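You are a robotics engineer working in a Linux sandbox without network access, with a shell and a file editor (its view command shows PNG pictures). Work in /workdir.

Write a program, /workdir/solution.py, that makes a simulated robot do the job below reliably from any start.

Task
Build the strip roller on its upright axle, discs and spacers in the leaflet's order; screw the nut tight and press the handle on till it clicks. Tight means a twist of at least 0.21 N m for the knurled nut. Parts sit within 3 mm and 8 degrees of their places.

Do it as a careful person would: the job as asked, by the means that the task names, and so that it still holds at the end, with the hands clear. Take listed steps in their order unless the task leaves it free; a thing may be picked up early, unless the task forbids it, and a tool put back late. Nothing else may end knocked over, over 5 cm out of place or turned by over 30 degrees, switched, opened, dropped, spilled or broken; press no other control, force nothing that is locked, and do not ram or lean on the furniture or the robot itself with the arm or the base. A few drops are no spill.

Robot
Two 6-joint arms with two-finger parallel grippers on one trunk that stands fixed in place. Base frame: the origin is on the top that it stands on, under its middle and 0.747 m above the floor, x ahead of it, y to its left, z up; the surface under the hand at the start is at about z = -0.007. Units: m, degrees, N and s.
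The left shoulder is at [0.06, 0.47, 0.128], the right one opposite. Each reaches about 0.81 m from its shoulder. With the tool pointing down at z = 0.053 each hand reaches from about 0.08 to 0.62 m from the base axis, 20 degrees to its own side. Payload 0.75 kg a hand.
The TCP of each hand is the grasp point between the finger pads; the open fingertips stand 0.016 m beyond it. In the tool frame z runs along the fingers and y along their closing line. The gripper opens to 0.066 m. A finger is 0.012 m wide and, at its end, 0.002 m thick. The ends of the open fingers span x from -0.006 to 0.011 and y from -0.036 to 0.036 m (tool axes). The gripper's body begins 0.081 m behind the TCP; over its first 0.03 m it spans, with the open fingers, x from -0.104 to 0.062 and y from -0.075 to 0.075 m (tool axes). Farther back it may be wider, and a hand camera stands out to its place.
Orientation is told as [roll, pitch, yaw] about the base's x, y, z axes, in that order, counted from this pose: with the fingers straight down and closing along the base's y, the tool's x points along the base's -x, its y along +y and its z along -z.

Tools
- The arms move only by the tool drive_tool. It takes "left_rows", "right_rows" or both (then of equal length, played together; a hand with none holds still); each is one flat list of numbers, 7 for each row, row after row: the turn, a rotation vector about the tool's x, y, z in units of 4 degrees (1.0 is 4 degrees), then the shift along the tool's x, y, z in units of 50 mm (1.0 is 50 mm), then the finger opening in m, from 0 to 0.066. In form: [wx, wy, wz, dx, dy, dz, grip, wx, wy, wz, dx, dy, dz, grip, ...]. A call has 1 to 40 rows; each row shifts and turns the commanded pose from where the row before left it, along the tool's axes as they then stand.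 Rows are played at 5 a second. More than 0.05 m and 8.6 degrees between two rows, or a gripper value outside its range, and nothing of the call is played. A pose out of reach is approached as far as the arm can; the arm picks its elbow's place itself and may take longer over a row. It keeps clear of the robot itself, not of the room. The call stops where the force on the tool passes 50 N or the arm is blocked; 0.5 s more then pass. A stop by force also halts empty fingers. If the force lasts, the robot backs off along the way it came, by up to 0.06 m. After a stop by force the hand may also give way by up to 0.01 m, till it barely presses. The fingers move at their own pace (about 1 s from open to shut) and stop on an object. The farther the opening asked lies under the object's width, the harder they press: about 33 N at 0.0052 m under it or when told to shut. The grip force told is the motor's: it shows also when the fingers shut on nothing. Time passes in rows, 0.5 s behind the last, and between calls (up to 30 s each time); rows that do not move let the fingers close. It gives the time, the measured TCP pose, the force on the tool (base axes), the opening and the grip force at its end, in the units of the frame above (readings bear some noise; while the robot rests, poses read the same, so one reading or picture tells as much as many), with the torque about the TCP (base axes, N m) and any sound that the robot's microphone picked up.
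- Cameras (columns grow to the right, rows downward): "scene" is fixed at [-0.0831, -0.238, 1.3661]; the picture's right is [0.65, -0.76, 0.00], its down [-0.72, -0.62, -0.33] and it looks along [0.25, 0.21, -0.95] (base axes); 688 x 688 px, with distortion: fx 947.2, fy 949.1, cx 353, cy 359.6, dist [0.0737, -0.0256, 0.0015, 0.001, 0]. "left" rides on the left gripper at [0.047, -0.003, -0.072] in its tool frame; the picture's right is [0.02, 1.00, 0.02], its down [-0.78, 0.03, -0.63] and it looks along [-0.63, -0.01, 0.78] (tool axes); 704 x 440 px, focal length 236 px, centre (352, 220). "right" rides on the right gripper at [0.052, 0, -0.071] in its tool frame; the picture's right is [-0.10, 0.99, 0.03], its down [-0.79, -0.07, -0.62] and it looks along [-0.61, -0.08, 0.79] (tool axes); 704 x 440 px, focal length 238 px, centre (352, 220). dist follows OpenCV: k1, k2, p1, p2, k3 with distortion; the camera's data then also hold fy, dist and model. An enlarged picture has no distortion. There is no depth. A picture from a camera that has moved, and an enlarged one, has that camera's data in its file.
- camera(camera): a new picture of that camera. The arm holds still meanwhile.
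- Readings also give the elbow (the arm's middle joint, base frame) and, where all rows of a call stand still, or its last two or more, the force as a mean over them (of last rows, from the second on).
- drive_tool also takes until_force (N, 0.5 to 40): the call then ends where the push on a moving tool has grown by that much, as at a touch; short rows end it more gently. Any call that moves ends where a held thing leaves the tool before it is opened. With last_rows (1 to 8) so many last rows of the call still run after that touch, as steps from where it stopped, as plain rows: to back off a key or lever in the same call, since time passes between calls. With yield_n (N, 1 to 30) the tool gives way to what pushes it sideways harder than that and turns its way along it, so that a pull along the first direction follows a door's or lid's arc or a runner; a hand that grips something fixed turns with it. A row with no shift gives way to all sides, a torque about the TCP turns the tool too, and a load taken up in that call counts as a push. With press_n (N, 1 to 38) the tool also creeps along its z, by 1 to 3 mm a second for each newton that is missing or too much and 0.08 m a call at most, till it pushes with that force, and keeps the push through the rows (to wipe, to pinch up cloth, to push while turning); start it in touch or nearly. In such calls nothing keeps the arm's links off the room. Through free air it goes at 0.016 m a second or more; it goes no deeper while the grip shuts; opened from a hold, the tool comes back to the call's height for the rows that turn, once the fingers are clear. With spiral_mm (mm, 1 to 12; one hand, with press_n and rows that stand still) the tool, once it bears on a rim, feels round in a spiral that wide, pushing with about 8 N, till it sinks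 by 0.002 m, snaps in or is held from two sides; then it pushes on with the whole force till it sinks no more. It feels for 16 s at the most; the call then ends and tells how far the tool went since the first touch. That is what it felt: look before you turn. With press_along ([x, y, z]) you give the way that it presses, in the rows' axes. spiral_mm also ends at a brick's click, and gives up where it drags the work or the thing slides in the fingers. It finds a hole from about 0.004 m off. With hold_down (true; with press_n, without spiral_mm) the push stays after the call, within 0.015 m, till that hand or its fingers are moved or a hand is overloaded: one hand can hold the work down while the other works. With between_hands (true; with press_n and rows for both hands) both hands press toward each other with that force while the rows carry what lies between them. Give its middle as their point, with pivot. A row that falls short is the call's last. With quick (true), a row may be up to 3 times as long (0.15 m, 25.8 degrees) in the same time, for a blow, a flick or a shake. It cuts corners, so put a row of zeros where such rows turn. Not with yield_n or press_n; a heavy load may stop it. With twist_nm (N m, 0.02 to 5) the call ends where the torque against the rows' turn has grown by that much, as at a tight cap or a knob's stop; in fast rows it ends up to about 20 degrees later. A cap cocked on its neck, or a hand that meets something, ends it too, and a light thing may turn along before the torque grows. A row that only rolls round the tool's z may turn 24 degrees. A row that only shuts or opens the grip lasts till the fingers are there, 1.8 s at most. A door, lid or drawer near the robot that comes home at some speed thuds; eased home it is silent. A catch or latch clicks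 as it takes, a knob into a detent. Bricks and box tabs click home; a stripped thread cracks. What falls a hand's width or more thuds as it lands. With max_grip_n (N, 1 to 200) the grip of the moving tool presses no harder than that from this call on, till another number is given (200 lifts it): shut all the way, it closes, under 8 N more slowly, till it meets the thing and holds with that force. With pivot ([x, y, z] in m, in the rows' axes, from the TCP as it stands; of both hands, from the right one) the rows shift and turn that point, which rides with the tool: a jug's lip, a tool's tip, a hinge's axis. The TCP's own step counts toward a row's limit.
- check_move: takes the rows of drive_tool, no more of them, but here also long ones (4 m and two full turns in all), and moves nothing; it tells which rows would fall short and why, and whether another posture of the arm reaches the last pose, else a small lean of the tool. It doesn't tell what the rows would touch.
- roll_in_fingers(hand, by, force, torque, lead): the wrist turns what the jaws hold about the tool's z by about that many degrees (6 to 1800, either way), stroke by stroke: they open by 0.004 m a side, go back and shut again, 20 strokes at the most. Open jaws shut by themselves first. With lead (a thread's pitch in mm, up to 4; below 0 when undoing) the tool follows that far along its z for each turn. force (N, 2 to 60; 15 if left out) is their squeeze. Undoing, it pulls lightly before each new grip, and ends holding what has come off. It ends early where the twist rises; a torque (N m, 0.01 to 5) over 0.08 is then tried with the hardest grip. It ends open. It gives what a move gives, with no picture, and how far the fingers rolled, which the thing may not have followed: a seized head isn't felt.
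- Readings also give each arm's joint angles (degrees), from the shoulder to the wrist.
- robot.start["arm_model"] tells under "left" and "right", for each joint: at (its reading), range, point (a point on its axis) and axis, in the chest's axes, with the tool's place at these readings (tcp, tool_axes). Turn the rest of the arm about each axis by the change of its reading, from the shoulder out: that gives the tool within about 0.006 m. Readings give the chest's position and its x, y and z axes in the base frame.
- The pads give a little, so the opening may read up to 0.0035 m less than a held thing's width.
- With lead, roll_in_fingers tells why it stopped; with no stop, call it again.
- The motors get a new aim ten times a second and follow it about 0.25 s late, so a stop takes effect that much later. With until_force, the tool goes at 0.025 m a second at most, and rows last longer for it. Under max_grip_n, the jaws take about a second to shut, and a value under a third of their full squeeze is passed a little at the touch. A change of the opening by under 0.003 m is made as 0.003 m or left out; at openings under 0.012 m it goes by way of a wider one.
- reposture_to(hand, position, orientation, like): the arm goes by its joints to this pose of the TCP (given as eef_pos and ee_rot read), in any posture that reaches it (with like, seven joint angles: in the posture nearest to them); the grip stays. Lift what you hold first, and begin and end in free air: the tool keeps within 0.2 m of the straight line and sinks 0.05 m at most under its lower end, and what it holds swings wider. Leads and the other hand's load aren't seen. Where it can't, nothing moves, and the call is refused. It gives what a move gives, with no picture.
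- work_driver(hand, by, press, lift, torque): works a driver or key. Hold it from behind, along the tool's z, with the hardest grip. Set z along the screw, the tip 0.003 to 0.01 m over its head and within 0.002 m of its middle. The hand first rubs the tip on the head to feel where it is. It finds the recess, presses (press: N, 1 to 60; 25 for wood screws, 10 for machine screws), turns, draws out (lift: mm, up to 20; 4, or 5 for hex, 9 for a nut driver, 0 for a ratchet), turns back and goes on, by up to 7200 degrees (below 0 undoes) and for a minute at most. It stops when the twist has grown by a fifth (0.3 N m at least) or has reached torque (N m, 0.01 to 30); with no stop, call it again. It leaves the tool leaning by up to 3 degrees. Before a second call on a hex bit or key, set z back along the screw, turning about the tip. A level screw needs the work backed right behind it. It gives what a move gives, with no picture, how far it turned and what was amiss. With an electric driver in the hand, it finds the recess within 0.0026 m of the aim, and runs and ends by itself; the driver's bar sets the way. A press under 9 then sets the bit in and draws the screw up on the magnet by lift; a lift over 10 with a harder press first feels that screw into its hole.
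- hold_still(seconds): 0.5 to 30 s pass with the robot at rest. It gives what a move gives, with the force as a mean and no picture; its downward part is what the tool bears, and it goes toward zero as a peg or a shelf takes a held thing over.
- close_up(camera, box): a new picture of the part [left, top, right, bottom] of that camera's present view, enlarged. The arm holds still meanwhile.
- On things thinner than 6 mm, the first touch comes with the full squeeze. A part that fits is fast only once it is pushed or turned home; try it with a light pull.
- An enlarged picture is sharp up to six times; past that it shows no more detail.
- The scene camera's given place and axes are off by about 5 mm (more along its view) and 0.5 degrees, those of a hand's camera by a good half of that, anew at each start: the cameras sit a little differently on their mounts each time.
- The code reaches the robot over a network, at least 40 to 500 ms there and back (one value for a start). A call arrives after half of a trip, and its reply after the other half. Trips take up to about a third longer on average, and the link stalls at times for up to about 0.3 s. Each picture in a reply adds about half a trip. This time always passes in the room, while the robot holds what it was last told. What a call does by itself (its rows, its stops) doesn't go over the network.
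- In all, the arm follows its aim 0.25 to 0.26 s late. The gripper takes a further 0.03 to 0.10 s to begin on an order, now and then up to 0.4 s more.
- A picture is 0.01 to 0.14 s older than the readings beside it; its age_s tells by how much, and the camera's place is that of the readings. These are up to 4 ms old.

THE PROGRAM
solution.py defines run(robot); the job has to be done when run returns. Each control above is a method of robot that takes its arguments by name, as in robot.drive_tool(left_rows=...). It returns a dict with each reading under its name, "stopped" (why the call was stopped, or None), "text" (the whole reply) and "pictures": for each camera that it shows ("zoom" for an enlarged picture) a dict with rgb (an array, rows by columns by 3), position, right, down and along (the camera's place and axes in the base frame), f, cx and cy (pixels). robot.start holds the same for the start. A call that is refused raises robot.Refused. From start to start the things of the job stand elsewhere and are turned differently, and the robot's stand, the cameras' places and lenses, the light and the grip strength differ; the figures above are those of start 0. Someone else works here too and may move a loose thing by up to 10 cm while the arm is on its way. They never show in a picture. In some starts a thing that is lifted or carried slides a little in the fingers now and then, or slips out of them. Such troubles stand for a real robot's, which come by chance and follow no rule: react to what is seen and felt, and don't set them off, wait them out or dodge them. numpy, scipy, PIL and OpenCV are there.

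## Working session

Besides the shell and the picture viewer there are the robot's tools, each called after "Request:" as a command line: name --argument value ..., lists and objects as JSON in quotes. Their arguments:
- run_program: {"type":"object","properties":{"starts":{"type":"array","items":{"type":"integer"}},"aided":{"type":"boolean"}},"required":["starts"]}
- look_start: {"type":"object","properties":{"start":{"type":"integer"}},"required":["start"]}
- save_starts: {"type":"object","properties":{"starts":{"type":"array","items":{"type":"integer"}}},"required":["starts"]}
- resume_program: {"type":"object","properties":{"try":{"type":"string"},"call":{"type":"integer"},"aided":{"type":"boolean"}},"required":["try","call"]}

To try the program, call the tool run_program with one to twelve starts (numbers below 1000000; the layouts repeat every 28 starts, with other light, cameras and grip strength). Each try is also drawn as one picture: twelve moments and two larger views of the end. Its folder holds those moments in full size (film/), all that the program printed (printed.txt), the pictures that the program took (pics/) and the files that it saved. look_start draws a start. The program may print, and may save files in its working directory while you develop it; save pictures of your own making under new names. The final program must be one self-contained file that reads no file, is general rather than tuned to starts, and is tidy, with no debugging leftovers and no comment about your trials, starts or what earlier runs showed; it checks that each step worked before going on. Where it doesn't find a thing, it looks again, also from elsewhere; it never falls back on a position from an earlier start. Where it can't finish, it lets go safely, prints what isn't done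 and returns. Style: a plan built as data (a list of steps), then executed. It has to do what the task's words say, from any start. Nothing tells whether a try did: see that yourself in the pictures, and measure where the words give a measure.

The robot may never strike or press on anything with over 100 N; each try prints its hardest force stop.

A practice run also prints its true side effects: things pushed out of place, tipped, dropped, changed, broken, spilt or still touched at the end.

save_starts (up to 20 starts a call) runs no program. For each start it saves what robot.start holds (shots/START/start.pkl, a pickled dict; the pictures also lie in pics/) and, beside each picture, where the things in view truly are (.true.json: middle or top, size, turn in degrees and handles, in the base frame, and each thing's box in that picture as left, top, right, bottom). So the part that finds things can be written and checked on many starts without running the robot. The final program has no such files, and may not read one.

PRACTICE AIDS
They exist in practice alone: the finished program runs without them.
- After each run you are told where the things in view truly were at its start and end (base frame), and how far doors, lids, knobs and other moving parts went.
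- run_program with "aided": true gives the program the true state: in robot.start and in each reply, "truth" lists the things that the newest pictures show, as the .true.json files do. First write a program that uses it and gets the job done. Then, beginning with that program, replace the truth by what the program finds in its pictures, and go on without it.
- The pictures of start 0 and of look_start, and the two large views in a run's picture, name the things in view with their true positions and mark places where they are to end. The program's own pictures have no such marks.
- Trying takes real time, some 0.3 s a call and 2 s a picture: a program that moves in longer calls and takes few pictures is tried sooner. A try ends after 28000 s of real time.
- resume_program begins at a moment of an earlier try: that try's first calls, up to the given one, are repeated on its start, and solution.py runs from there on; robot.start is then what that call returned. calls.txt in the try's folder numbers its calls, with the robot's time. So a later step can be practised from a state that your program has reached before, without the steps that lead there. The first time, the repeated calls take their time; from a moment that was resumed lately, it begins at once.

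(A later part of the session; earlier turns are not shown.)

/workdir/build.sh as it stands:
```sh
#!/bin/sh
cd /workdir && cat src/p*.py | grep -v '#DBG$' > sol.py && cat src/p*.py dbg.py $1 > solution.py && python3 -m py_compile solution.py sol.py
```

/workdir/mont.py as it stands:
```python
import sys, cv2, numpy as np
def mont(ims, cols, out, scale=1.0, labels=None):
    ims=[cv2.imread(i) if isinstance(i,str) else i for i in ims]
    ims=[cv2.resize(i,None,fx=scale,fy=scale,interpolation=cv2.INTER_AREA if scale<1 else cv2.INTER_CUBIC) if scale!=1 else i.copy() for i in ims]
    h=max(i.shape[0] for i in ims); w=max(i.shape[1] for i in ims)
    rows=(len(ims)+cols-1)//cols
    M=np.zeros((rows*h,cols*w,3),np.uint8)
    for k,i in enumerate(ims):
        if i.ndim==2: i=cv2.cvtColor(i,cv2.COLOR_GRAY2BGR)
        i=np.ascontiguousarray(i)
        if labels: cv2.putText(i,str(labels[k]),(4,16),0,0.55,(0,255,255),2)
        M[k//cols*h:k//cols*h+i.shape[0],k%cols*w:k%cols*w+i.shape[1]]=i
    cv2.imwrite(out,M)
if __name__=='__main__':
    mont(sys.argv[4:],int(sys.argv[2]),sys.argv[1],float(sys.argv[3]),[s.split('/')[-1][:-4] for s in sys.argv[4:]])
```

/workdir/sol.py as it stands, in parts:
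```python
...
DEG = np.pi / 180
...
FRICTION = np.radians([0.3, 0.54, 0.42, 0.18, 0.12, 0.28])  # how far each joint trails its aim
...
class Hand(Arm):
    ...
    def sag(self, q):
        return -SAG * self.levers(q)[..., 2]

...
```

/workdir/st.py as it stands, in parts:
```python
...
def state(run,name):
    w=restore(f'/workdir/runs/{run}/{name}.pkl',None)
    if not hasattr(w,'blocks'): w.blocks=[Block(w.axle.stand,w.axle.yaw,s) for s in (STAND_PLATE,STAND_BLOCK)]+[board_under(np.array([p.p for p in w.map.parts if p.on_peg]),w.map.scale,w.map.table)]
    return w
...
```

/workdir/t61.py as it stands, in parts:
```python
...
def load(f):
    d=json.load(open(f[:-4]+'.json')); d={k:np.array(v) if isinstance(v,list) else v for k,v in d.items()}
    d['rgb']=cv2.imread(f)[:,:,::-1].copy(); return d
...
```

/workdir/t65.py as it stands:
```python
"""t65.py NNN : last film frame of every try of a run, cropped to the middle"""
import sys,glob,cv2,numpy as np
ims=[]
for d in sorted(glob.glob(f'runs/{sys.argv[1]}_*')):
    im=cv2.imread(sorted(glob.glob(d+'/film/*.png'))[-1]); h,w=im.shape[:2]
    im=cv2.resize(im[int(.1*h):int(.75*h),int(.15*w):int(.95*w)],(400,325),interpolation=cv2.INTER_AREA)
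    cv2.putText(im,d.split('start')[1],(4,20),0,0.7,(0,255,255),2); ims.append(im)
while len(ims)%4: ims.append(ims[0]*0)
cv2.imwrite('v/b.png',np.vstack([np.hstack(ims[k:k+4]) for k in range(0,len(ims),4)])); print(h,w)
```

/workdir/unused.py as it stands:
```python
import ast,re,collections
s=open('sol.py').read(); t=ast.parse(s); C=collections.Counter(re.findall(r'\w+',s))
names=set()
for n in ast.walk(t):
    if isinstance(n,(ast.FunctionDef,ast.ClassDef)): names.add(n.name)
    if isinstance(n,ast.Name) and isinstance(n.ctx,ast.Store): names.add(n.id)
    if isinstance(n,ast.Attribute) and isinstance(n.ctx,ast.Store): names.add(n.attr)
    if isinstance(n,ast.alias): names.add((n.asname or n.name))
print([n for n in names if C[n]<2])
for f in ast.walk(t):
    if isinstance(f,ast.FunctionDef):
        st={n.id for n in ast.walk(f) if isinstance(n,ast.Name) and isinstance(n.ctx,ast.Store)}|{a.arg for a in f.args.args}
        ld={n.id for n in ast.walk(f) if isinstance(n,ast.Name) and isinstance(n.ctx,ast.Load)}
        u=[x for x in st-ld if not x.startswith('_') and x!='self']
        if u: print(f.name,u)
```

```bash
cd /workdir && export OMP_NUM_THREADS=1; cat > t72.py <<'E'
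from st import *
def moves(run):
    M=[]
    with open(f'runs/{run}/moves.pkl','rb') as f:
        try:
            while True: M.append(pickle.load(f))
        except EOFError: return M
if __name__=='__main__':
  for f in sorted(glob.glob('runs/03[028]*/moves.pkl')):
    run=f.split('/')[1]; w=state(run,'s0'); M=moves(run)
    for h in w.hands:
        D=[];E=[];ok=False
        for name,path,aims,q,before,(force,tq),touching,err in M:
            if name!=h.name: continue
            L=aims-path+h.sag(path)
            good=not touching and np.all(abs(L[0])<=FRICTION+1e-6)
            if good and ok: D.append(L[-1]-L[0]); E.append(q-path[-1])
            ok=good
        D,E=np.array(D),np.array(E); k=(D*E).sum(0)/(D*D).sum(0); k1=(D*E)[:45].sum(0)/(D*D)[:45].sum(0)
        print(run[-3:],h.name[0],len(D),np.round(100*k).astype(int),np.round(100*k1).astype(int),np.round(E.std(0)/DEG*100).astype(int),np.round((E-k*D).std(0)/DEG*100).astype(int))
E
python t72.py
```

```text
115 l 170 [ 6  6 -3 37 12 14] [ 3 25  9 31 23  9] [20 27 33 33 28 36] [20 26 33 32 28 36]
115 r 159 [12 10  5 45 19 12] [12 26  4 39 25  4] [19 28 39 33 31 32] [18 27 39 31 31 31]
162 l 143 [ 4 -2  9 43 43  7] [13 33 10 49 76 12] [19 36 41 33 33 32] [19 36 41 30 32 31]
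162 r 288 [ 23 -12   6  31  36   6] [28  0 20 29 22 33] [25 29 39 30 29 31] [23 28 39 29 28 31]
178 l 241 [ 9 -1 -4 59 13 24] [23 26  8 81 93 38] [17 28 35 34 32 32] [17 28 35 30 32 31]
178 r 87 [16  4 16 38 50 14] [18 17 22 29 83 11] [21 36 36 37 31 32] [19 36 35 36 30 31]
232 l 152 [32 10 10 26 19 12] [ 28  24   1  31 -16  32] [27 30 55 30 45 70] [22 30 55 29 45 70]
232 r 258 [ -5  -8 -12  42  34  27] [ -1  16 -26  41  44  38] [17 29 42 36 34 39] [17 29 42 34 33 37]
113 l 254 [  5  -4 -12  38  14  26] [11 16 -9 59 14 46] [21 32 39 37 35 43] [21 32 39 36 35 41]
113 r 77 [-4  6 -1 41 50 12] [-3 16  3 55 64 25] [20 40 52 31 32 39] [20 39 52 29 31 39]
114 l 288 [ 5  2  7 41 14 11] [ 2 29 19 64 27  6] [20 24 28 35 29 40] [19 24 28 33 29 39]
114 r 33 [-10  28  19  57  94  16] [-10  28  19  57  94  16] [23 37 51 39 39 39] [23 26 50 34 33 38]
119 l 197 [-3 -5 -9 32  8 10] [-6 19 -4 73 24 19] [17 27 30 31 27 29] [17 27 29 30 26 29]
119 r 103 [-5  7  0 39  1 30] [-8 17 -4 54  2 36] [17 31 31 37 28 39] [17 31 31 36 28 36]
142 l 362 [ 1  7 11 47 39 14] [35 39 16 59 66 14] [22 32 38 34 32 40] [22 32 38 31 31 39]
142 r 67 [-7 30 20 60 74 17] [-9 31 21 54 56 26] [33 41 43 32 34 40] [33 31 40 26 31 39]
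149 l 122 [-12  11 -16  34  17  12] [ -5  27 -22  50  28  13] [25 37 44 32 31 30] [24 36 43 30 31 30]
149 r 289 [-9  4  8 38 43  9] [-15  37  12  66  42  29] [16 30 33 32 29 29] [16 30 33 30 28 29]
```

```bash
cd /workdir && ./build.sh && cp sol.py solution.py && cp -r src src_039 && cp solution.py solution_039.py; grep -n "DBG\|say(\|snap(\|save(\|oops\|pickle\|open(\|truth\|moved(" solution.py; awk 'length>120' solution.py | wc -l; python unused.py | tail -1; md5sum solution.py; tail -22 solution.py
```

```text
0
['__str__']
77a51e19d8d350145b9500f13b74b60a  solution.py
            return plan[done:]
    return []


def run(robot):
    troubles = (Trouble, robot.Refused, ValueError, IndexError)  # the last two: a fit with nothing to go by
    for _ in range(SURVEYS):
        job = Assembly(robot)
        try:
            job.survey()
            plan = make_plan(job.read_leaflet())
            break
        except troubles as trouble:
            print(f"Looking the table over: {trouble}")
            with contextlib.suppress(*troubles):
                job.park()
    else:
        print("Not done: the whole roller.")
        return
    left = execute(job, plan, troubles)
    left += execute(job, [Step("put_away", "hands")], troubles)
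    print("Not done: " + ", ".join(map(str, left)) if left else "The strip roller is built.")
```

Request:
run_program --starts '[170,144,146,147,151,152,153,160,177,288,234,218]'

```text
start 170: the program ran to its end; ended at 1387 s after 747 calls; force stops 0; side effects: none; picture: runs/039_start170/film.png
truly, at the start (base frame, m): end collar middle [0.327, 0.125, 0.004], turned -78.0 degrees; fluted disc middle [0.34, 0.299, 0.019], turned 68.0 degrees; wide spacer middle [0.385, 0.076, 0.011], turned 49.0 degrees; fluted disc middle [0.339, 0.369, 0.019], turned 95.0 degrees; narrow spacer middle [0.474, 0.081, 0.005], turned -80.0 degrees; fluted disc middle [0.34, 0.441, 0.019], turned 59.0 degrees; narrow spacer middle [0.359, -0.029, 0.005], turned -150.0 degrees; fluted disc middle [0.415, 0.3, 0.019], turned -90.0 degrees; wide spacer middle [0.479, 0.195, 0.011], turned 81.0 degrees; fluted disc middle [0.414, 0.37, 0.019], turned -95.0 degrees; narrow spacer middle [0.415, -0.026, 0.005], turned -147.0 degrees; fluted disc middle [0.411, 0.441, 0.019], turned 95.0 degrees; narrow spacer middle [0.173, 0.087, 0.005], turned 161.0 degrees; fluted disc middle [0.489, 0.3, 0.019], turned -90.0 degrees; end collar middle [0.186, 0.285, 0.004], turned -2.0 degrees; knurled nut middle [0.347, -0.122, 0.005], turned -46.0 degrees
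truly, at the end (base frame, m): end collar middle [0.389, 0.194, 0.077], turned -167.0 degrees; fluted disc middle [0.389, 0.193, 0.11], turned 114.0 degrees; wide spacer middle [0.389, 0.193, 0.097], turned 24.0 degrees; fluted disc middle [0.389, 0.194, 0.169], turned -36.0 degrees; narrow spacer middle [0.389, 0.194, 0.118], turned -135.0 degrees; fluted disc middle [0.389, 0.194, 0.201], turned -72.0 degrees; narrow spacer middle [0.389, 0.194, 0.177], turned -100.0 degrees; fluted disc middle [0.389, 0.193, 0.083], turned -6.0 degrees; wide spacer middle [0.389, 0.194, 0.156], turned -113.0 degrees; fluted disc middle [0.389, 0.194, 0.142], turned -25.0 degrees; narrow spacer middle [0.389, 0.194, 0.134], turned -165.0 degrees; fluted disc middle [0.389, 0.194, 0.185], turned 162.0 degrees; fluted disc middle [0.389, 0.194, 0.126], turned -148.0 degrees; end collar middle [0.389, 0.194, 0.207], turned 118.0 degrees; knurled nut middle [0.389, 0.194, 0.216], turned 99.0 degrees; roller handle middle [0.389, 0.194, 0.252], turned 83.0 degrees
The strip roller is built.

start 144: the program ran to its end; ended at 1684 s after 815 calls; force stops 0; side effects: none; picture: runs/039_start144/film.png
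truly, at the start (base frame, m): end collar middle [0.455, 0.16, -0.002], turned -134.0 degrees; fluted disc middle [0.214, 0.237, 0.013], turned -91.0 degrees; wide spacer middle [0.402, 0.032, 0.005], turned -156.0 degrees; fluted disc middle [0.216, 0.309, 0.013], turned -114.0 degrees; narrow spacer middle [0.353, -0.015, -0.001], turned -168.0 degrees; fluted disc middle [0.219, 0.379, 0.013], turned -87.0 degrees; narrow spacer middle [0.291, 0.137, -0.001], turned 50.0 degrees; fluted disc middle [0.288, 0.236, 0.013], turned 75.0 degrees; wide spacer middle [0.261, -0.06, 0.005], turned -78.0 degrees; fluted disc middle [0.292, 0.307, 0.013], turned 95.0 degrees; narrow spacer middle [0.127, -0.174, -0.001], turned 145.0 degrees; fluted disc middle [0.292, 0.378, 0.013], turned 95.0 degrees; narrow spacer middle [0.383, -0.1, -0.001], turned -124.0 degrees; fluted disc middle [0.362, 0.234, 0.013], turned 108.0 degrees; end collar middle [0.443, -0.219, -0.002], turned -85.0 degrees; knurled nut middle [0.502, -0.138, -0.001], turned -61.0 degrees
truly, at the end (base frame, m): end collar middle [0.378, 0.114, 0.071], turned -54.0 degrees; fluted disc middle [0.378, 0.114, 0.121], turned 173.0 degrees; wide spacer middle [0.378, 0.114, 0.15], turned 58.0 degrees; fluted disc middle [0.378, 0.114, 0.164], turned 137.0 degrees; narrow spacer middle [0.378, 0.114, 0.129], turned 164.0 degrees; fluted disc middle [0.378, 0.113, 0.196], turned 152.0 degrees; fluted disc middle [0.378, 0.113, 0.105], turned 2.0 degrees; wide spacer middle [0.378, 0.113, 0.091], turned -28.0 degrees; fluted disc middle [0.378, 0.114, 0.137], turned -55.0 degrees; fluted disc middle [0.378, 0.113, 0.18], turned 173.0 degrees; narrow spacer middle [0.378, 0.114, 0.172], turned -103.0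 degrees; fluted disc middle [0.378, 0.113, 0.077], turned -145.0 degrees; end collar middle [0.378, 0.114, 0.202], turned -100.0 degrees; knurled nut middle [0.378, 0.114, 0.211], turned -132.0 degrees; roller handle middle [0.378, 0.114, 0.247], turned 175.0 degrees; press barrel middle [0.432, -0.398, 0.05], turned -130.0 degrees
slide on handle: the handle is no longer where it was
The strip roller is built.

start 146: the program ran to its end; ended at 1487 s after 830 calls; force stops 0; side effects: none; picture: runs/039_start146/film.png
truly, at the start (base frame, m): end collar middle [0.294, -0.223, 0.001], turned 50.0 degrees; fluted disc middle [0.229, 0.117, 0.018], turned 80.0 degrees; wide spacer middle [0.363, -0.269, 0.009], turned 146.0 degrees; fluted disc middle [0.23, 0.194, 0.018], turned -97.0 degrees; narrow spacer middle [0.318, -0.357, 0.003], turned 89.0 degrees; fluted disc middle [0.232, 0.272, 0.018], turned 90.0 degrees; narrow spacer middle [0.208, -0.257, 0.003], turned 31.0 degrees; fluted disc middle [0.309, 0.116, 0.018], turned -93.0 degrees; wide spacer middle [0.423, -0.054, 0.009], turned -176.0 degrees; fluted disc middle [0.313, 0.194, 0.018], turned -80.0 degrees; narrow spacer middle [0.338, -0.161, 0.003], turned -126.0 degrees; fluted disc middle [0.314, 0.27, 0.018], turned -94.0 degrees; narrow spacer middle [0.237, -0.005, 0.003], turned -122.0 degrees; fluted disc middle [0.391, 0.116, 0.018], turned -114.0 degrees; end collar middle [0.274, -0.097, 0.001], turned -159.0 degrees; knurled nut middle [0.139, 0.0, 0.002], turned -54.0 degrees
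truly, at the end (base frame, m): end collar middle [0.348, -0.028, 0.223], turned -4.0 degrees; fluted disc middle [0.347, -0.028, 0.135], turned 99.0 degrees; fluted disc middle [0.348, -0.027, 0.182], turned -114.0 degrees; fluted disc middle [0.348, -0.028, 0.217], turned -48.0 degrees; fluted disc middle [0.348, -0.027, 0.117], turned -74.0 degrees; wide spacer middle [0.347, -0.028, 0.103], turned 96.0 degrees; fluted disc middle [0.347, -0.028, 0.152], turned 107.0 degrees; narrow spacer middle [0.347, -0.028, 0.143], turned 101.0 degrees; fluted disc middle [0.348, -0.028, 0.199], turned -6.0 degrees; narrow spacer middle [0.348, -0.027, 0.126], turned -100.0 degrees; fluted disc middle [0.347, -0.028, 0.088], turned -41.0 degrees; end collar middle [0.347, -0.028, 0.081], turned -60.0 degrees; knurled nut middle [0.348, -0.028, 0.233], turned 54.0 degrees; roller handle middle [0.348, -0.028, 0.273], turned -177.0 degrees; press barrel middle [0.482, -0.458, 0.06], turned -81.0 degrees; press lid middle [0.387, -0.43, 0.006], turned -120.0 degrees
slide on disc: the fingers did not get around the disc
The strip roller is built.

start 147: the program ran to its end; ended at 1531 s after 790 calls; force stops 0; side effects: none; picture: runs/039_start147/film.png
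truly, at the start (base frame, m): end collar middle [0.15, 0.129, -0.002], turned 24.0 degrees; fluted disc middle [0.3, 0.178, 0.014], turned -94.0 degrees; wide spacer middle [0.396, -0.256, 0.006], turned -82.0 degrees; fluted disc middle [0.298, 0.248, 0.014], turned 115.0 degrees; narrow spacer middle [0.346, 0.12, 0.0], turned -121.0 degrees; fluted disc middle [0.294, 0.32, 0.014], turned 80.0 degrees; narrow spacer middle [0.295, -0.016, 0.0], turned -162.0 degrees; fluted disc middle [0.371, 0.181, 0.014], turned -79.0 degrees; wide spacer middle [0.323, -0.115, 0.006], turned -171.0 degrees; fluted disc middle [0.37, 0.253, 0.014], turned -80.0 degrees; narrow spacer middle [0.177, -0.135, 0.0], turned -30.0 degrees; fluted disc middle [0.367, 0.32, 0.014], turned -71.0 degrees; narrow spacer middle [0.241, -0.251, 0.0], turned -13.0 degrees; fluted disc middle [0.446, 0.184, 0.014], turned 96.0 degrees; end collar middle [0.298, 0.057, -0.002], turned 5.0 degrees; knurled nut middle [0.502, -0.168, 0.0], turned -162.0 degrees
truly, at the end (base frame, m): end collar middle [0.37, 0.035, 0.2], turned 146.0 degrees; fluted disc middle [0.37, 0.034, 0.104], turned 165.0 degrees; wide spacer middle [0.37, 0.035, 0.149], turned -174.0 degrees; fluted disc middle [0.37, 0.035, 0.163], turned -10.0 degrees; fluted disc middle [0.37, 0.034, 0.194], turned -55.0 degrees; fluted disc middle [0.37, 0.035, 0.077], turned 69.0 degrees; wide spacer middle [0.37, 0.035, 0.091], turned 162.0 degrees; fluted disc middle [0.37, 0.035, 0.136], turned -14.0 degrees; fluted disc middle [0.37, 0.035, 0.178], turned -12.0 degrees; narrow spacer middle [0.37, 0.035, 0.186], turned 98.0 degrees; fluted disc middle [0.37, 0.035, 0.12], turned 0.0 degrees; end collar middle [0.37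, 0.035, 0.071], turned -76.0 degrees; knurled nut middle [0.37, 0.035, 0.209], turned -129.0 degrees; roller handle middle [0.37, 0.035, 0.245], turned -94.0 degrees; press barrel middle [0.468, -0.475, 0.055], turned -63.0 degrees; sealing ring middle [0.331, -0.528, -0.001], turned -110.0 degrees
The strip roller is built.

start 151: the program ran to its end; ended at 1400 s after 764 calls; force stops 0; side effects: none; picture: runs/039_start151/film.png
truly, at the start (base frame, m): end collar middle [0.225, -0.245, 0.003], turned 86.0 degrees; fluted disc middle [0.241, 0.153, 0.02], turned 96.0 degrees; wide spacer middle [0.404, -0.188, 0.011], turned 3.0 degrees; fluted disc middle [0.257, 0.23, 0.02], turned 68.0 degrees; narrow spacer middle [0.244, -0.155, 0.005], turned -97.0 degrees; fluted disc middle [0.273, 0.306, 0.02], turned -116.0 degrees; narrow spacer middle [0.087, -0.305, 0.005], turned 38.0 degrees; fluted disc middle [0.323, 0.139, 0.02], turned -118.0 degrees; wide spacer middle [0.191, -0.041, 0.011], turned -35.0 degrees; fluted disc middle [0.336, 0.215, 0.02], turned 54.0 degrees; narrow spacer middle [0.246, 0.001, 0.005], turned 24.0 degrees; fluted disc middle [0.354, 0.291, 0.02], turned 74.0 degrees; narrow spacer middle [0.408, -0.121, 0.005], turned -61.0 degrees; fluted disc middle [0.401, 0.122, 0.02], turned 74.0 degrees; end collar middle [0.395, -0.322, 0.003], turned 91.0 degrees; knurled nut middle [0.407, -0.062, 0.004], turned 138.0 degrees
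truly, at the end (base frame, m): fluted disc middle [0.342, -0.015, 0.139], turned 86.0 degrees; wide spacer middle [0.343, -0.015, 0.172], turned -77.0 degrees; fluted disc middle [0.343, -0.015, 0.187], turned -54.0 degrees; narrow spacer middle [0.343, -0.016, 0.196], turned -113.0 degrees; fluted disc middle [0.343, -0.015, 0.222], turned 103.0 degrees; narrow spacer middle [0.343, -0.016, 0.214], turned 120.0 degrees; fluted disc middle [0.343, -0.016, 0.121], turned -141.0 degrees; wide spacer middle [0.343, -0.016, 0.106], turned 32.0 degrees; fluted disc middle [0.343, -0.015, 0.157], turned 114.0 degrees; narrow spacer middle [0.342, -0.015, 0.13], turned 29.0 degrees; fluted disc middle [0.342, -0.016, 0.205], turned 132.0 degrees; narrow spacer middle [0.342, -0.016, 0.148], turned -115.0 degrees; fluted disc middle [0.343, -0.015, 0.091], turned 110.0 degrees; end collar middle [0.343, -0.016, 0.229], turned -141.0 degrees; knurled nut middle [0.343, -0.015, 0.239], turned 15.0 degrees; roller handle middle [0.343, -0.015, 0.279], turned -85.0 degrees
The strip roller is built.

start 152: the program ran to its end; ended at 1480 s after 811 calls; force stops 0; side effects: none; picture: runs/039_start152/film.png
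truly, at the start (base frame, m): end collar middle [0.438, 0.15, 0.004], turned 118.0 degrees; fluted disc middle [0.299, 0.389, 0.021], turned 76.0 degrees; wide spacer middle [0.281, 0.247, 0.012], turned 145.0 degrees; fluted disc middle [0.31, 0.468, 0.021], turned -75.0 degrees; narrow spacer middle [0.167, 0.233, 0.006], turned -122.0 degrees; fluted disc middle [0.324, 0.542, 0.021], turned -112.0 degrees; narrow spacer middle [0.227, 0.161, 0.006], turned -11.0 degrees; fluted disc middle [0.377, 0.378, 0.021], turned 88.0 degrees; wide spacer middle [0.382, 0.102, 0.012], turned -15.0 degrees; fluted disc middle [0.391, 0.453, 0.021], turned 79.0 degrees; narrow spacer middle [0.335, 0.328, 0.006], turned 6.0 degrees; fluted disc middle [0.404, 0.53, 0.021], turned -107.0 degrees; narrow spacer middle [0.315, 0.031, 0.006], turned 136.0 degrees; fluted disc middle [0.456, 0.362, 0.021], turned 78.0 degrees; end collar middle [0.248, -0.104, 0.004], turned -96.0 degrees; knurled nut middle [0.399, -0.171, 0.006], turned 158.0 degrees
truly, at the end (base frame, m): end collar middle [0.358, 0.206, 0.084], turned -150.0 degrees; fluted disc middle [0.358, 0.207, 0.138], turned -69.0 degrees; wide spacer middle [0.358, 0.207, 0.106], turned 62.0 degrees; fluted disc middle [0.358, 0.207, 0.186], turned -12.0 degrees; fluted disc middle [0.358, 0.207, 0.22], turned -70.0 degrees; fluted disc middle [0.358, 0.206, 0.091], turned -96.0 degrees; wide spacer middle [0.358, 0.207, 0.171], turned -92.0 degrees; fluted disc middle [0.358, 0.207, 0.156], turned -63.0 degrees; fluted disc middle [0.358, 0.207, 0.203], turned 104.0 degrees; narrow spacer middle [0.358, 0.207, 0.194], turned 108.0 degrees; fluted disc middle [0.358, 0.207, 0.121], turned 145.0 degrees;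 end collar middle [0.358, 0.207, 0.227], turned -56.0 degrees; knurled nut middle [0.358, 0.207, 0.237], turned 47.0 degrees; roller handle middle [0.358, 0.207, 0.276], turned 86.0 degrees; press barrel middle [0.405, -0.327, 0.058], turned -115.0 degrees; peg board middle [0.39, 0.453, 0.014], turned -100.0 degrees
slide on collar: the left hand was stopped: stopped in row 6 (left hand): the held thing left the tool; the commanded pose is now the measured one
The strip roller is built.

start 153: the program ran to its end; ended at 1399 s after 758 calls; force stops 0; side effects: none; picture: runs/039_start153/film.png
truly, at the start (base frame, m): end collar middle [0.223, 0.267, 0.002], turned 150.0 degrees; fluted disc middle [0.317, 0.328, 0.018], turned -84.0 degrees; wide spacer middle [0.236, 0.108, 0.01], turned -144.0 degrees; fluted disc middle [0.319, 0.402, 0.018], turned -118.0 degrees; narrow spacer middle [0.467, -0.065, 0.004], turned -9.0 degrees; fluted disc middle [0.32, 0.48, 0.018], turned 114.0 degrees; narrow spacer middle [0.275, -0.015, 0.004], turned 139.0 degrees; fluted disc middle [0.394, 0.326, 0.018], turned -96.0 degrees; wide spacer middle [0.389, 0.13, 0.01], turned 51.0 degrees; fluted disc middle [0.396, 0.401, 0.018], turned 94.0 degrees; narrow spacer middle [0.078, 0.05, 0.004], turned -57.0 degrees; fluted disc middle [0.399, 0.477, 0.018], turned 99.0 degrees; narrow spacer middle [0.368, 0.041, 0.004], turned 134.0 degrees; fluted disc middle [0.473, 0.324, 0.018], turned 78.0 degrees; end collar middle [0.161, 0.368, 0.002], turned 160.0 degrees; knurled nut middle [0.267, 0.169, 0.003], turned 43.0 degrees
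truly, at the end (base frame, m): end collar middle [0.363, 0.23, 0.08], turned 40.0 degrees; fluted disc middle [0.363, 0.23, 0.116], turned -32.0 degrees; wide spacer middle [0.363, 0.23, 0.165], turned 139.0 degrees; fluted disc middle [0.363, 0.23, 0.179], turned 126.0 degrees; narrow spacer middle [0.363, 0.23, 0.188], turned 6.0 degrees; fluted disc middle [0.363, 0.23, 0.214], turned 168.0 degrees; narrow spacer middle [0.363, 0.23, 0.142], turned 92.0 degrees; fluted disc middle [0.363, 0.23, 0.087], turned -39.0 degrees; wide spacer middle [0.363, 0.23, 0.101], turned -32.0 degrees; fluted disc middle [0.363, 0.23, 0.15], turned 169.0 degrees; fluted disc middle [0.363, 0.23, 0.196], turned 161.0 degrees; narrow spacer middle [0.363, 0.23, 0.125], turned 64.0 degrees; fluted disc middle [0.362, 0.23, 0.133], turned 125.0 degrees; end collar middle [0.363, 0.23, 0.22], turned 84.0 degrees; knurled nut middle [0.363, 0.23, 0.23], turned -27.0 degrees; roller handle middle [0.363, 0.23, 0.269], turned 88.0 degrees
The strip roller is built.

start 160: the program ran to its end; ended at 1829 s after 807 calls; force stops 0; side effects: none; picture: runs/039_start160/film.png
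truly, at the start (base frame, m): end collar middle [0.23, 0.024, -0.003], turned -105.0 degrees; fluted disc middle [0.349, 0.186, 0.015], turned -76.0 degrees; wide spacer middle [0.169, -0.075, 0.006], turned 4.0 degrees; fluted disc middle [0.34, 0.264, 0.015], turned -89.0 degrees; narrow spacer middle [0.341, -0.174, -0.001], turned -144.0 degrees; fluted disc middle [0.326, 0.343, 0.015], turned 111.0 degrees; narrow spacer middle [0.289, -0.007, -0.001], turned 32.0 degrees; fluted disc middle [0.431, 0.198, 0.015], turned 102.0 degrees; wide spacer middle [0.351, -0.098, 0.006], turned 68.0 degrees; fluted disc middle [0.419, 0.276, 0.015], turned -75.0 degrees; narrow spacer middle [0.367, -0.356, -0.001], turned 72.0 degrees; fluted disc middle [0.41, 0.356, 0.015], turned 93.0 degrees; narrow spacer middle [0.3, 0.085, -0.001], turned -135.0 degrees; fluted disc middle [0.515, 0.21, 0.015], turned -91.0 degrees; end collar middle [0.452, -0.17, -0.003], turned -137.0 degrees; knurled nut middle [0.452, -0.357, -0.001], turned 85.0 degrees
truly, at the end (base frame, m): end collar middle [0.388, 0.019, 0.08], turned -48.0 degrees; fluted disc middle [0.387, 0.019, 0.087], turned 132.0 degrees; wide spacer middle [0.387, 0.019, 0.169], turned 89.0 degrees; fluted disc middle [0.388, 0.019, 0.154], turned 142.0 degrees; fluted disc middle [0.388, 0.019, 0.202], turned -37.0 degrees; narrow spacer middle [0.388, 0.019, 0.127], turned -16.0 degrees; fluted disc middle [0.387, 0.019, 0.118], turned -8.0 degrees; wide spacer middle [0.387, 0.019, 0.102], turned 7.0 degrees; fluted disc middle [0.388, 0.019, 0.184], turned -32.0 degrees; fluted disc middle [0.388, 0.019, 0.22], turned 145.0 degrees; narrow spacer middle [0.388, 0.019, 0.145], turned 121.0 degrees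; fluted disc middle [0.388, 0.019, 0.136], turned -85.0 degrees; end collar middle [0.388, 0.019, 0.227], turned -55.0 degrees; knurled nut middle [0.388, 0.019, 0.237], turned -121.0 degrees; roller handle middle [0.388, 0.019, 0.278], turned -96.0 degrees; press barrel middle [0.455, -0.451, 0.053], turned -108.0 degrees
The strip roller is built.

start 177: the program ran to its end; ended at 1507 s after 849 calls; force stops 0; side effects: none; picture: runs/039_start177/film.png
truly, at the start (base frame, m): end collar middle [0.453, -0.032, -0.006], turned 9.0 degrees; fluted disc middle [0.275, 0.104, 0.011], turned 120.0 degrees; wide spacer middle [0.288, -0.32, 0.002], turned -25.0 degrees; fluted disc middle [0.261, 0.18, 0.011], turned 111.0 degrees; narrow spacer middle [0.487, -0.097, -0.004], turned -27.0 degrees; fluted disc middle [0.245, 0.253, 0.011], turned 112.0 degrees; narrow spacer middle [0.432, -0.156, -0.004], turned 131.0 degrees; fluted disc middle [0.353, 0.12, 0.011], turned 122.0 degrees; wide spacer middle [0.314, -0.097, 0.002], turned -78.0 degrees; fluted disc middle [0.338, 0.195, 0.011], turned 91.0 degrees; narrow spacer middle [0.254, -0.189, -0.004], turned 99.0 degrees; fluted disc middle [0.322, 0.268, 0.011], turned -87.0 degrees; narrow spacer middle [0.172, -0.037, -0.004], turned 11.0 degrees; fluted disc middle [0.433, 0.136, 0.011], turned -56.0 degrees; end collar middle [0.451, -0.308, -0.006], turned 104.0 degrees; knurled nut middle [0.119, -0.051, -0.004], turned -130.0 degrees
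truly, at the end (base frame, m): fluted disc middle [0.365, -0.048, 0.11], turned 134.0 degrees; wide spacer middle [0.365, -0.048, 0.16], turned 109.0 degrees; fluted disc middle [0.364, -0.048, 0.174], turned 98.0 degrees; narrow spacer middle [0.364, -0.048, 0.136], turned -48.0 degrees; fluted disc middle [0.364, -0.048, 0.209], turned -176.0 degrees; narrow spacer middle [0.365, -0.048, 0.119], turned 49.0 degrees; fluted disc middle [0.364, -0.048, 0.081], turned 136.0 degrees; wide spacer middle [0.365, -0.048, 0.095], turned 8.0 degrees; fluted disc middle [0.364, -0.048, 0.145], turned 125.0 degrees; narrow spacer middle [0.365, -0.048, 0.183], turned -167.0 degrees; fluted disc middle [0.364, -0.048, 0.192], turned 15.0 degrees; fluted disc middle [0.365, -0.048, 0.127], turned -20.0 degrees; end collar middle [0.365, -0.048, 0.215], turned 37.0 degrees; knurled nut middle [0.364, -0.048, 0.225], turned 68.0 degrees; roller handle middle [0.364, -0.048, 0.264], turned -84.0 degrees; press barrel middle [0.484, -0.544, 0.05], turned -52.0 degrees
The strip roller is built.

start 288: the program ran to its end; ended at 1952 s after 904 calls; force stops 0; side effects: none; picture: runs/039_start288/film.png
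truly, at the start (base frame, m): end collar middle [0.286, -0.043, -0.001], turned 124.0 degrees; fluted disc middle [0.267, 0.12, 0.016], turned -103.0 degrees; wide spacer middle [0.129, -0.194, 0.007], turned 64.0 degrees; fluted disc middle [0.261, 0.196, 0.016], turned -89.0 degrees; narrow spacer middle [0.37, -0.133, 0.001], turned -25.0 degrees; fluted disc middle [0.258, 0.273, 0.016], turned -99.0 degrees; narrow spacer middle [0.483, -0.157, 0.001], turned 177.0 degrees; fluted disc middle [0.347, 0.123, 0.016], turned 107.0 degrees; wide spacer middle [0.438, -0.138, 0.007], turned -115.0 degrees; fluted disc middle [0.343, 0.201, 0.016], turned 105.0 degrees; narrow spacer middle [0.317, -0.084, 0.001], turned -45.0 degrees; fluted disc middle [0.338, 0.279, 0.016], turned 100.0 degrees; narrow spacer middle [0.219, 0.05, 0.001], turned 108.0 degrees; fluted disc middle [0.428, 0.131, 0.016], turned 110.0 degrees; end collar middle [0.442, -0.024, -0.001], turned -7.0 degrees; knurled nut middle [0.451, 0.032, 0.0], turned -117.0 degrees
truly, at the end (base frame, m): end collar middle [0.382, -0.043, 0.079], turned -174.0 degrees; fluted disc middle [0.382, -0.043, 0.133], turned -149.0 degrees; wide spacer middle [0.382, -0.044, 0.165], turned -83.0 degrees; fluted disc middle [0.382, -0.043, 0.18], turned -115.0 degrees; narrow spacer middle [0.382, -0.043, 0.142], turned -90.0 degrees; fluted disc middle [0.382, -0.043, 0.215], turned 128.0 degrees; narrow spacer middle [0.382, -0.043, 0.189], turned 148.0 degrees; fluted disc middle [0.382, -0.043, 0.086], turned 118.0 degrees; wide spacer middle [0.382, -0.043, 0.101], turned 151.0 degrees; fluted disc middle [0.382, -0.043, 0.15], turned -68.0 degrees; narrow spacer middle [0.382, -0.043, 0.124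], turned 45.0 degrees; fluted disc middle [0.382, -0.043, 0.198], turned -166.0 degrees; narrow spacer middle [0.382, -0.043, 0.206], turned 48.0 degrees; fluted disc middle [0.382, -0.044, 0.116], turned -180.0 degrees; end collar middle [0.382, -0.043, 0.222], turned -7.0 degrees; knurled nut middle [0.382, -0.043, 0.231], turned -102.0 degrees
make room around axle: the left hand was stopped: stopped in row 13 (left hand): the held thing left the tool; the commanded pose is now the measured one
The strip roller is built.

start 234: the program ran to its end; ended at 1491 s after 802 calls; force stops 0; side effects: none; picture: runs/039_start234/film.png
truly, at the start (base frame, m): end collar middle [0.18, -0.075, 0.0], turned 122.0 degrees; fluted disc middle [0.218, 0.158, 0.018], turned 115.0 degrees; wide spacer middle [0.216, 0.052, 0.009], turned 20.0 degrees; fluted disc middle [0.201, 0.235, 0.018], turned -83.0 degrees; narrow spacer middle [0.288, -0.108, 0.003], turned 33.0 degrees; fluted disc middle [0.188, 0.316, 0.018], turned 106.0 degrees; narrow spacer middle [0.341, -0.132, 0.003], turned 68.0 degrees; fluted disc middle [0.298, 0.174, 0.018], turned -68.0 degrees; wide spacer middle [0.241, -0.218, 0.009], turned 109.0 degrees; fluted disc middle [0.283, 0.253, 0.018], turned 85.0 degrees; narrow spacer middle [0.317, -0.262, 0.003], turned -23.0 degrees; fluted disc middle [0.267, 0.33, 0.018], turned -86.0 degrees; narrow spacer middle [0.442, -0.255, 0.003], turned -138.0 degrees; fluted disc middle [0.381, 0.19, 0.018], turned 89.0 degrees; end collar middle [0.422, 0.079, 0.0], turned -92.0 degrees; knurled nut middle [0.437, -0.158, 0.002], turned -150.0 degrees
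truly, at the end (base frame, m): end collar middle [0.357, 0.051, 0.231], turned 176.0 degrees; fluted disc middle [0.357, 0.05, 0.139], turned 26.0 degrees; fluted disc middle [0.357, 0.051, 0.188], turned 165.0 degrees; fluted disc middle [0.357, 0.051, 0.224], turned -6.0 degrees; narrow spacer middle [0.357, 0.05, 0.148], turned 52.0 degrees; fluted disc middle [0.357, 0.05, 0.09], turned -139.0 degrees; wide spacer middle [0.357, 0.05, 0.173], turned 138.0 degrees; fluted disc middle [0.357, 0.05, 0.157], turned -155.0 degrees; narrow spacer middle [0.357, 0.051, 0.197], turned -129.0 degrees; fluted disc middle [0.357, 0.051, 0.206], turned 0.0 degrees; narrow spacer middle [0.357, 0.051, 0.215], turned 128.0 degrees; fluted disc middle [0.357, 0.05, 0.121], turned 141.0 degrees; end collar middle [0.357, 0.05, 0.083], turned -128.0 degrees; knurled nut middle [0.357, 0.05, 0.241], turned -58.0 degrees; roller handle middle [0.357, 0.05, 0.282], turned -91.0 degrees; press barrel middle [0.44, -0.394, 0.052], turned -84.0 degrees
The strip roller is built.

start 218: the program ran to its end; ended at 1806 s after 899 calls; force stops 0; side effects: none; picture: runs/039_start218/film.png
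truly, at the start (base frame, m): end collar middle [0.287, 0.007, -0.003], turned -145.0 degrees; fluted disc middle [0.237, 0.08, 0.015], turned -95.0 degrees; wide spacer middle [0.416, 0.01, 0.006], turned -131.0 degrees; fluted disc middle [0.236, 0.162, 0.015], turned -92.0 degrees; narrow spacer middle [0.157, -0.082, 0.0], turned 94.0 degrees; fluted disc middle [0.236, 0.24, 0.015], turned -76.0 degrees; narrow spacer middle [0.435, -0.183, 0.0], turned 164.0 degrees; fluted disc middle [0.319, 0.078, 0.015], turned -91.0 degrees; wide spacer middle [0.267, -0.348, 0.006], turned -109.0 degrees; fluted disc middle [0.32, 0.159, 0.015], turned 62.0 degrees; narrow spacer middle [0.305, -0.17, 0.0], turned 73.0 degrees; fluted disc middle [0.32, 0.241, 0.015], turned -76.0 degrees; narrow spacer middle [0.22, -0.187, 0.0], turned 62.0 degrees; fluted disc middle [0.406, 0.079, 0.015], turned 99.0 degrees; end collar middle [0.43, -0.054, -0.003], turned -97.0 degrees; knurled nut middle [0.168, -0.015, -0.001], turned -13.0 degrees
truly, at the end (base frame, m): end collar middle [0.349, -0.047, 0.082], turned -75.0 degrees; fluted disc middle [0.348, -0.047, 0.138], turned -85.0 degrees; wide spacer middle [0.348, -0.047, 0.104], turned -15.0 degrees; fluted disc middle [0.348, -0.047, 0.188], turned -146.0 degrees; narrow spacer middle [0.348, -0.048, 0.215], turned -20.0 degrees; fluted disc middle [0.348, -0.048, 0.225], turned 155.0 degrees; fluted disc middle [0.348, -0.047, 0.089], turned -60.0 degrees; wide spacer middle [0.348, -0.047, 0.172], turned 35.0 degrees; fluted disc middle [0.348, -0.047, 0.157], turned -167.0 degrees; narrow spacer middle [0.348, -0.047, 0.129], turned -20.0 degrees; fluted disc middle [0.348, -0.047, 0.206], turned 30.0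 degrees; narrow spacer middle [0.348, -0.047, 0.197], turned -60.0 degrees; fluted disc middle [0.349, -0.047, 0.12], turned 133.0 degrees; end collar middle [0.348, -0.048, 0.232], turned 40.0 degrees; knurled nut middle [0.349, -0.047, 0.242], turned 171.0 degrees; roller handle middle [0.349, -0.047, 0.283], turned -178.0 degrees
slide on disc: the fingers did not get around the disc
The strip roller is built.
```

```bash
cd /workdir && md5sum solution.py solution_039.py && python t65.py 039 && ls -la v/b.png && wc -l solution.py && grep -nE "open\(|pickle|np\.load|imread|imwrite|truth" solution.py | head
```

```text
77a51e19d8d350145b9500f13b74b60a  solution.py
77a51e19d8d350145b9500f13b74b60a  solution_039.py
400 640
-rw-r--r-- 1 agent agent 1635405 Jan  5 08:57 v/b.png
2414 solution.py
```

View /workdir/v/b.png

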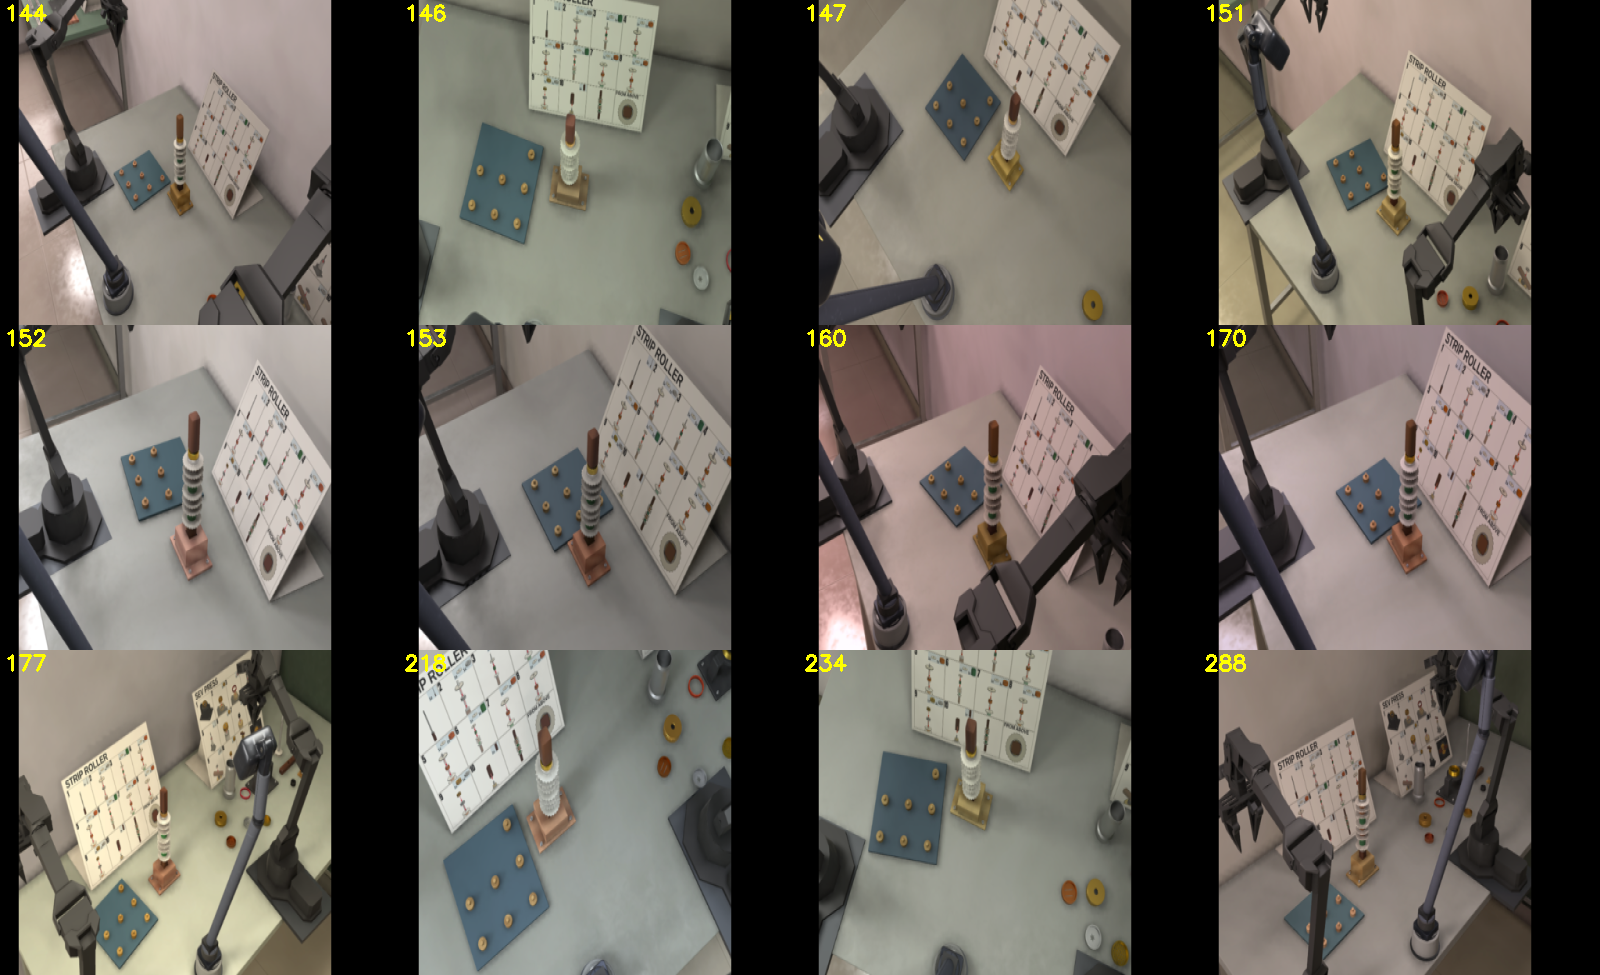

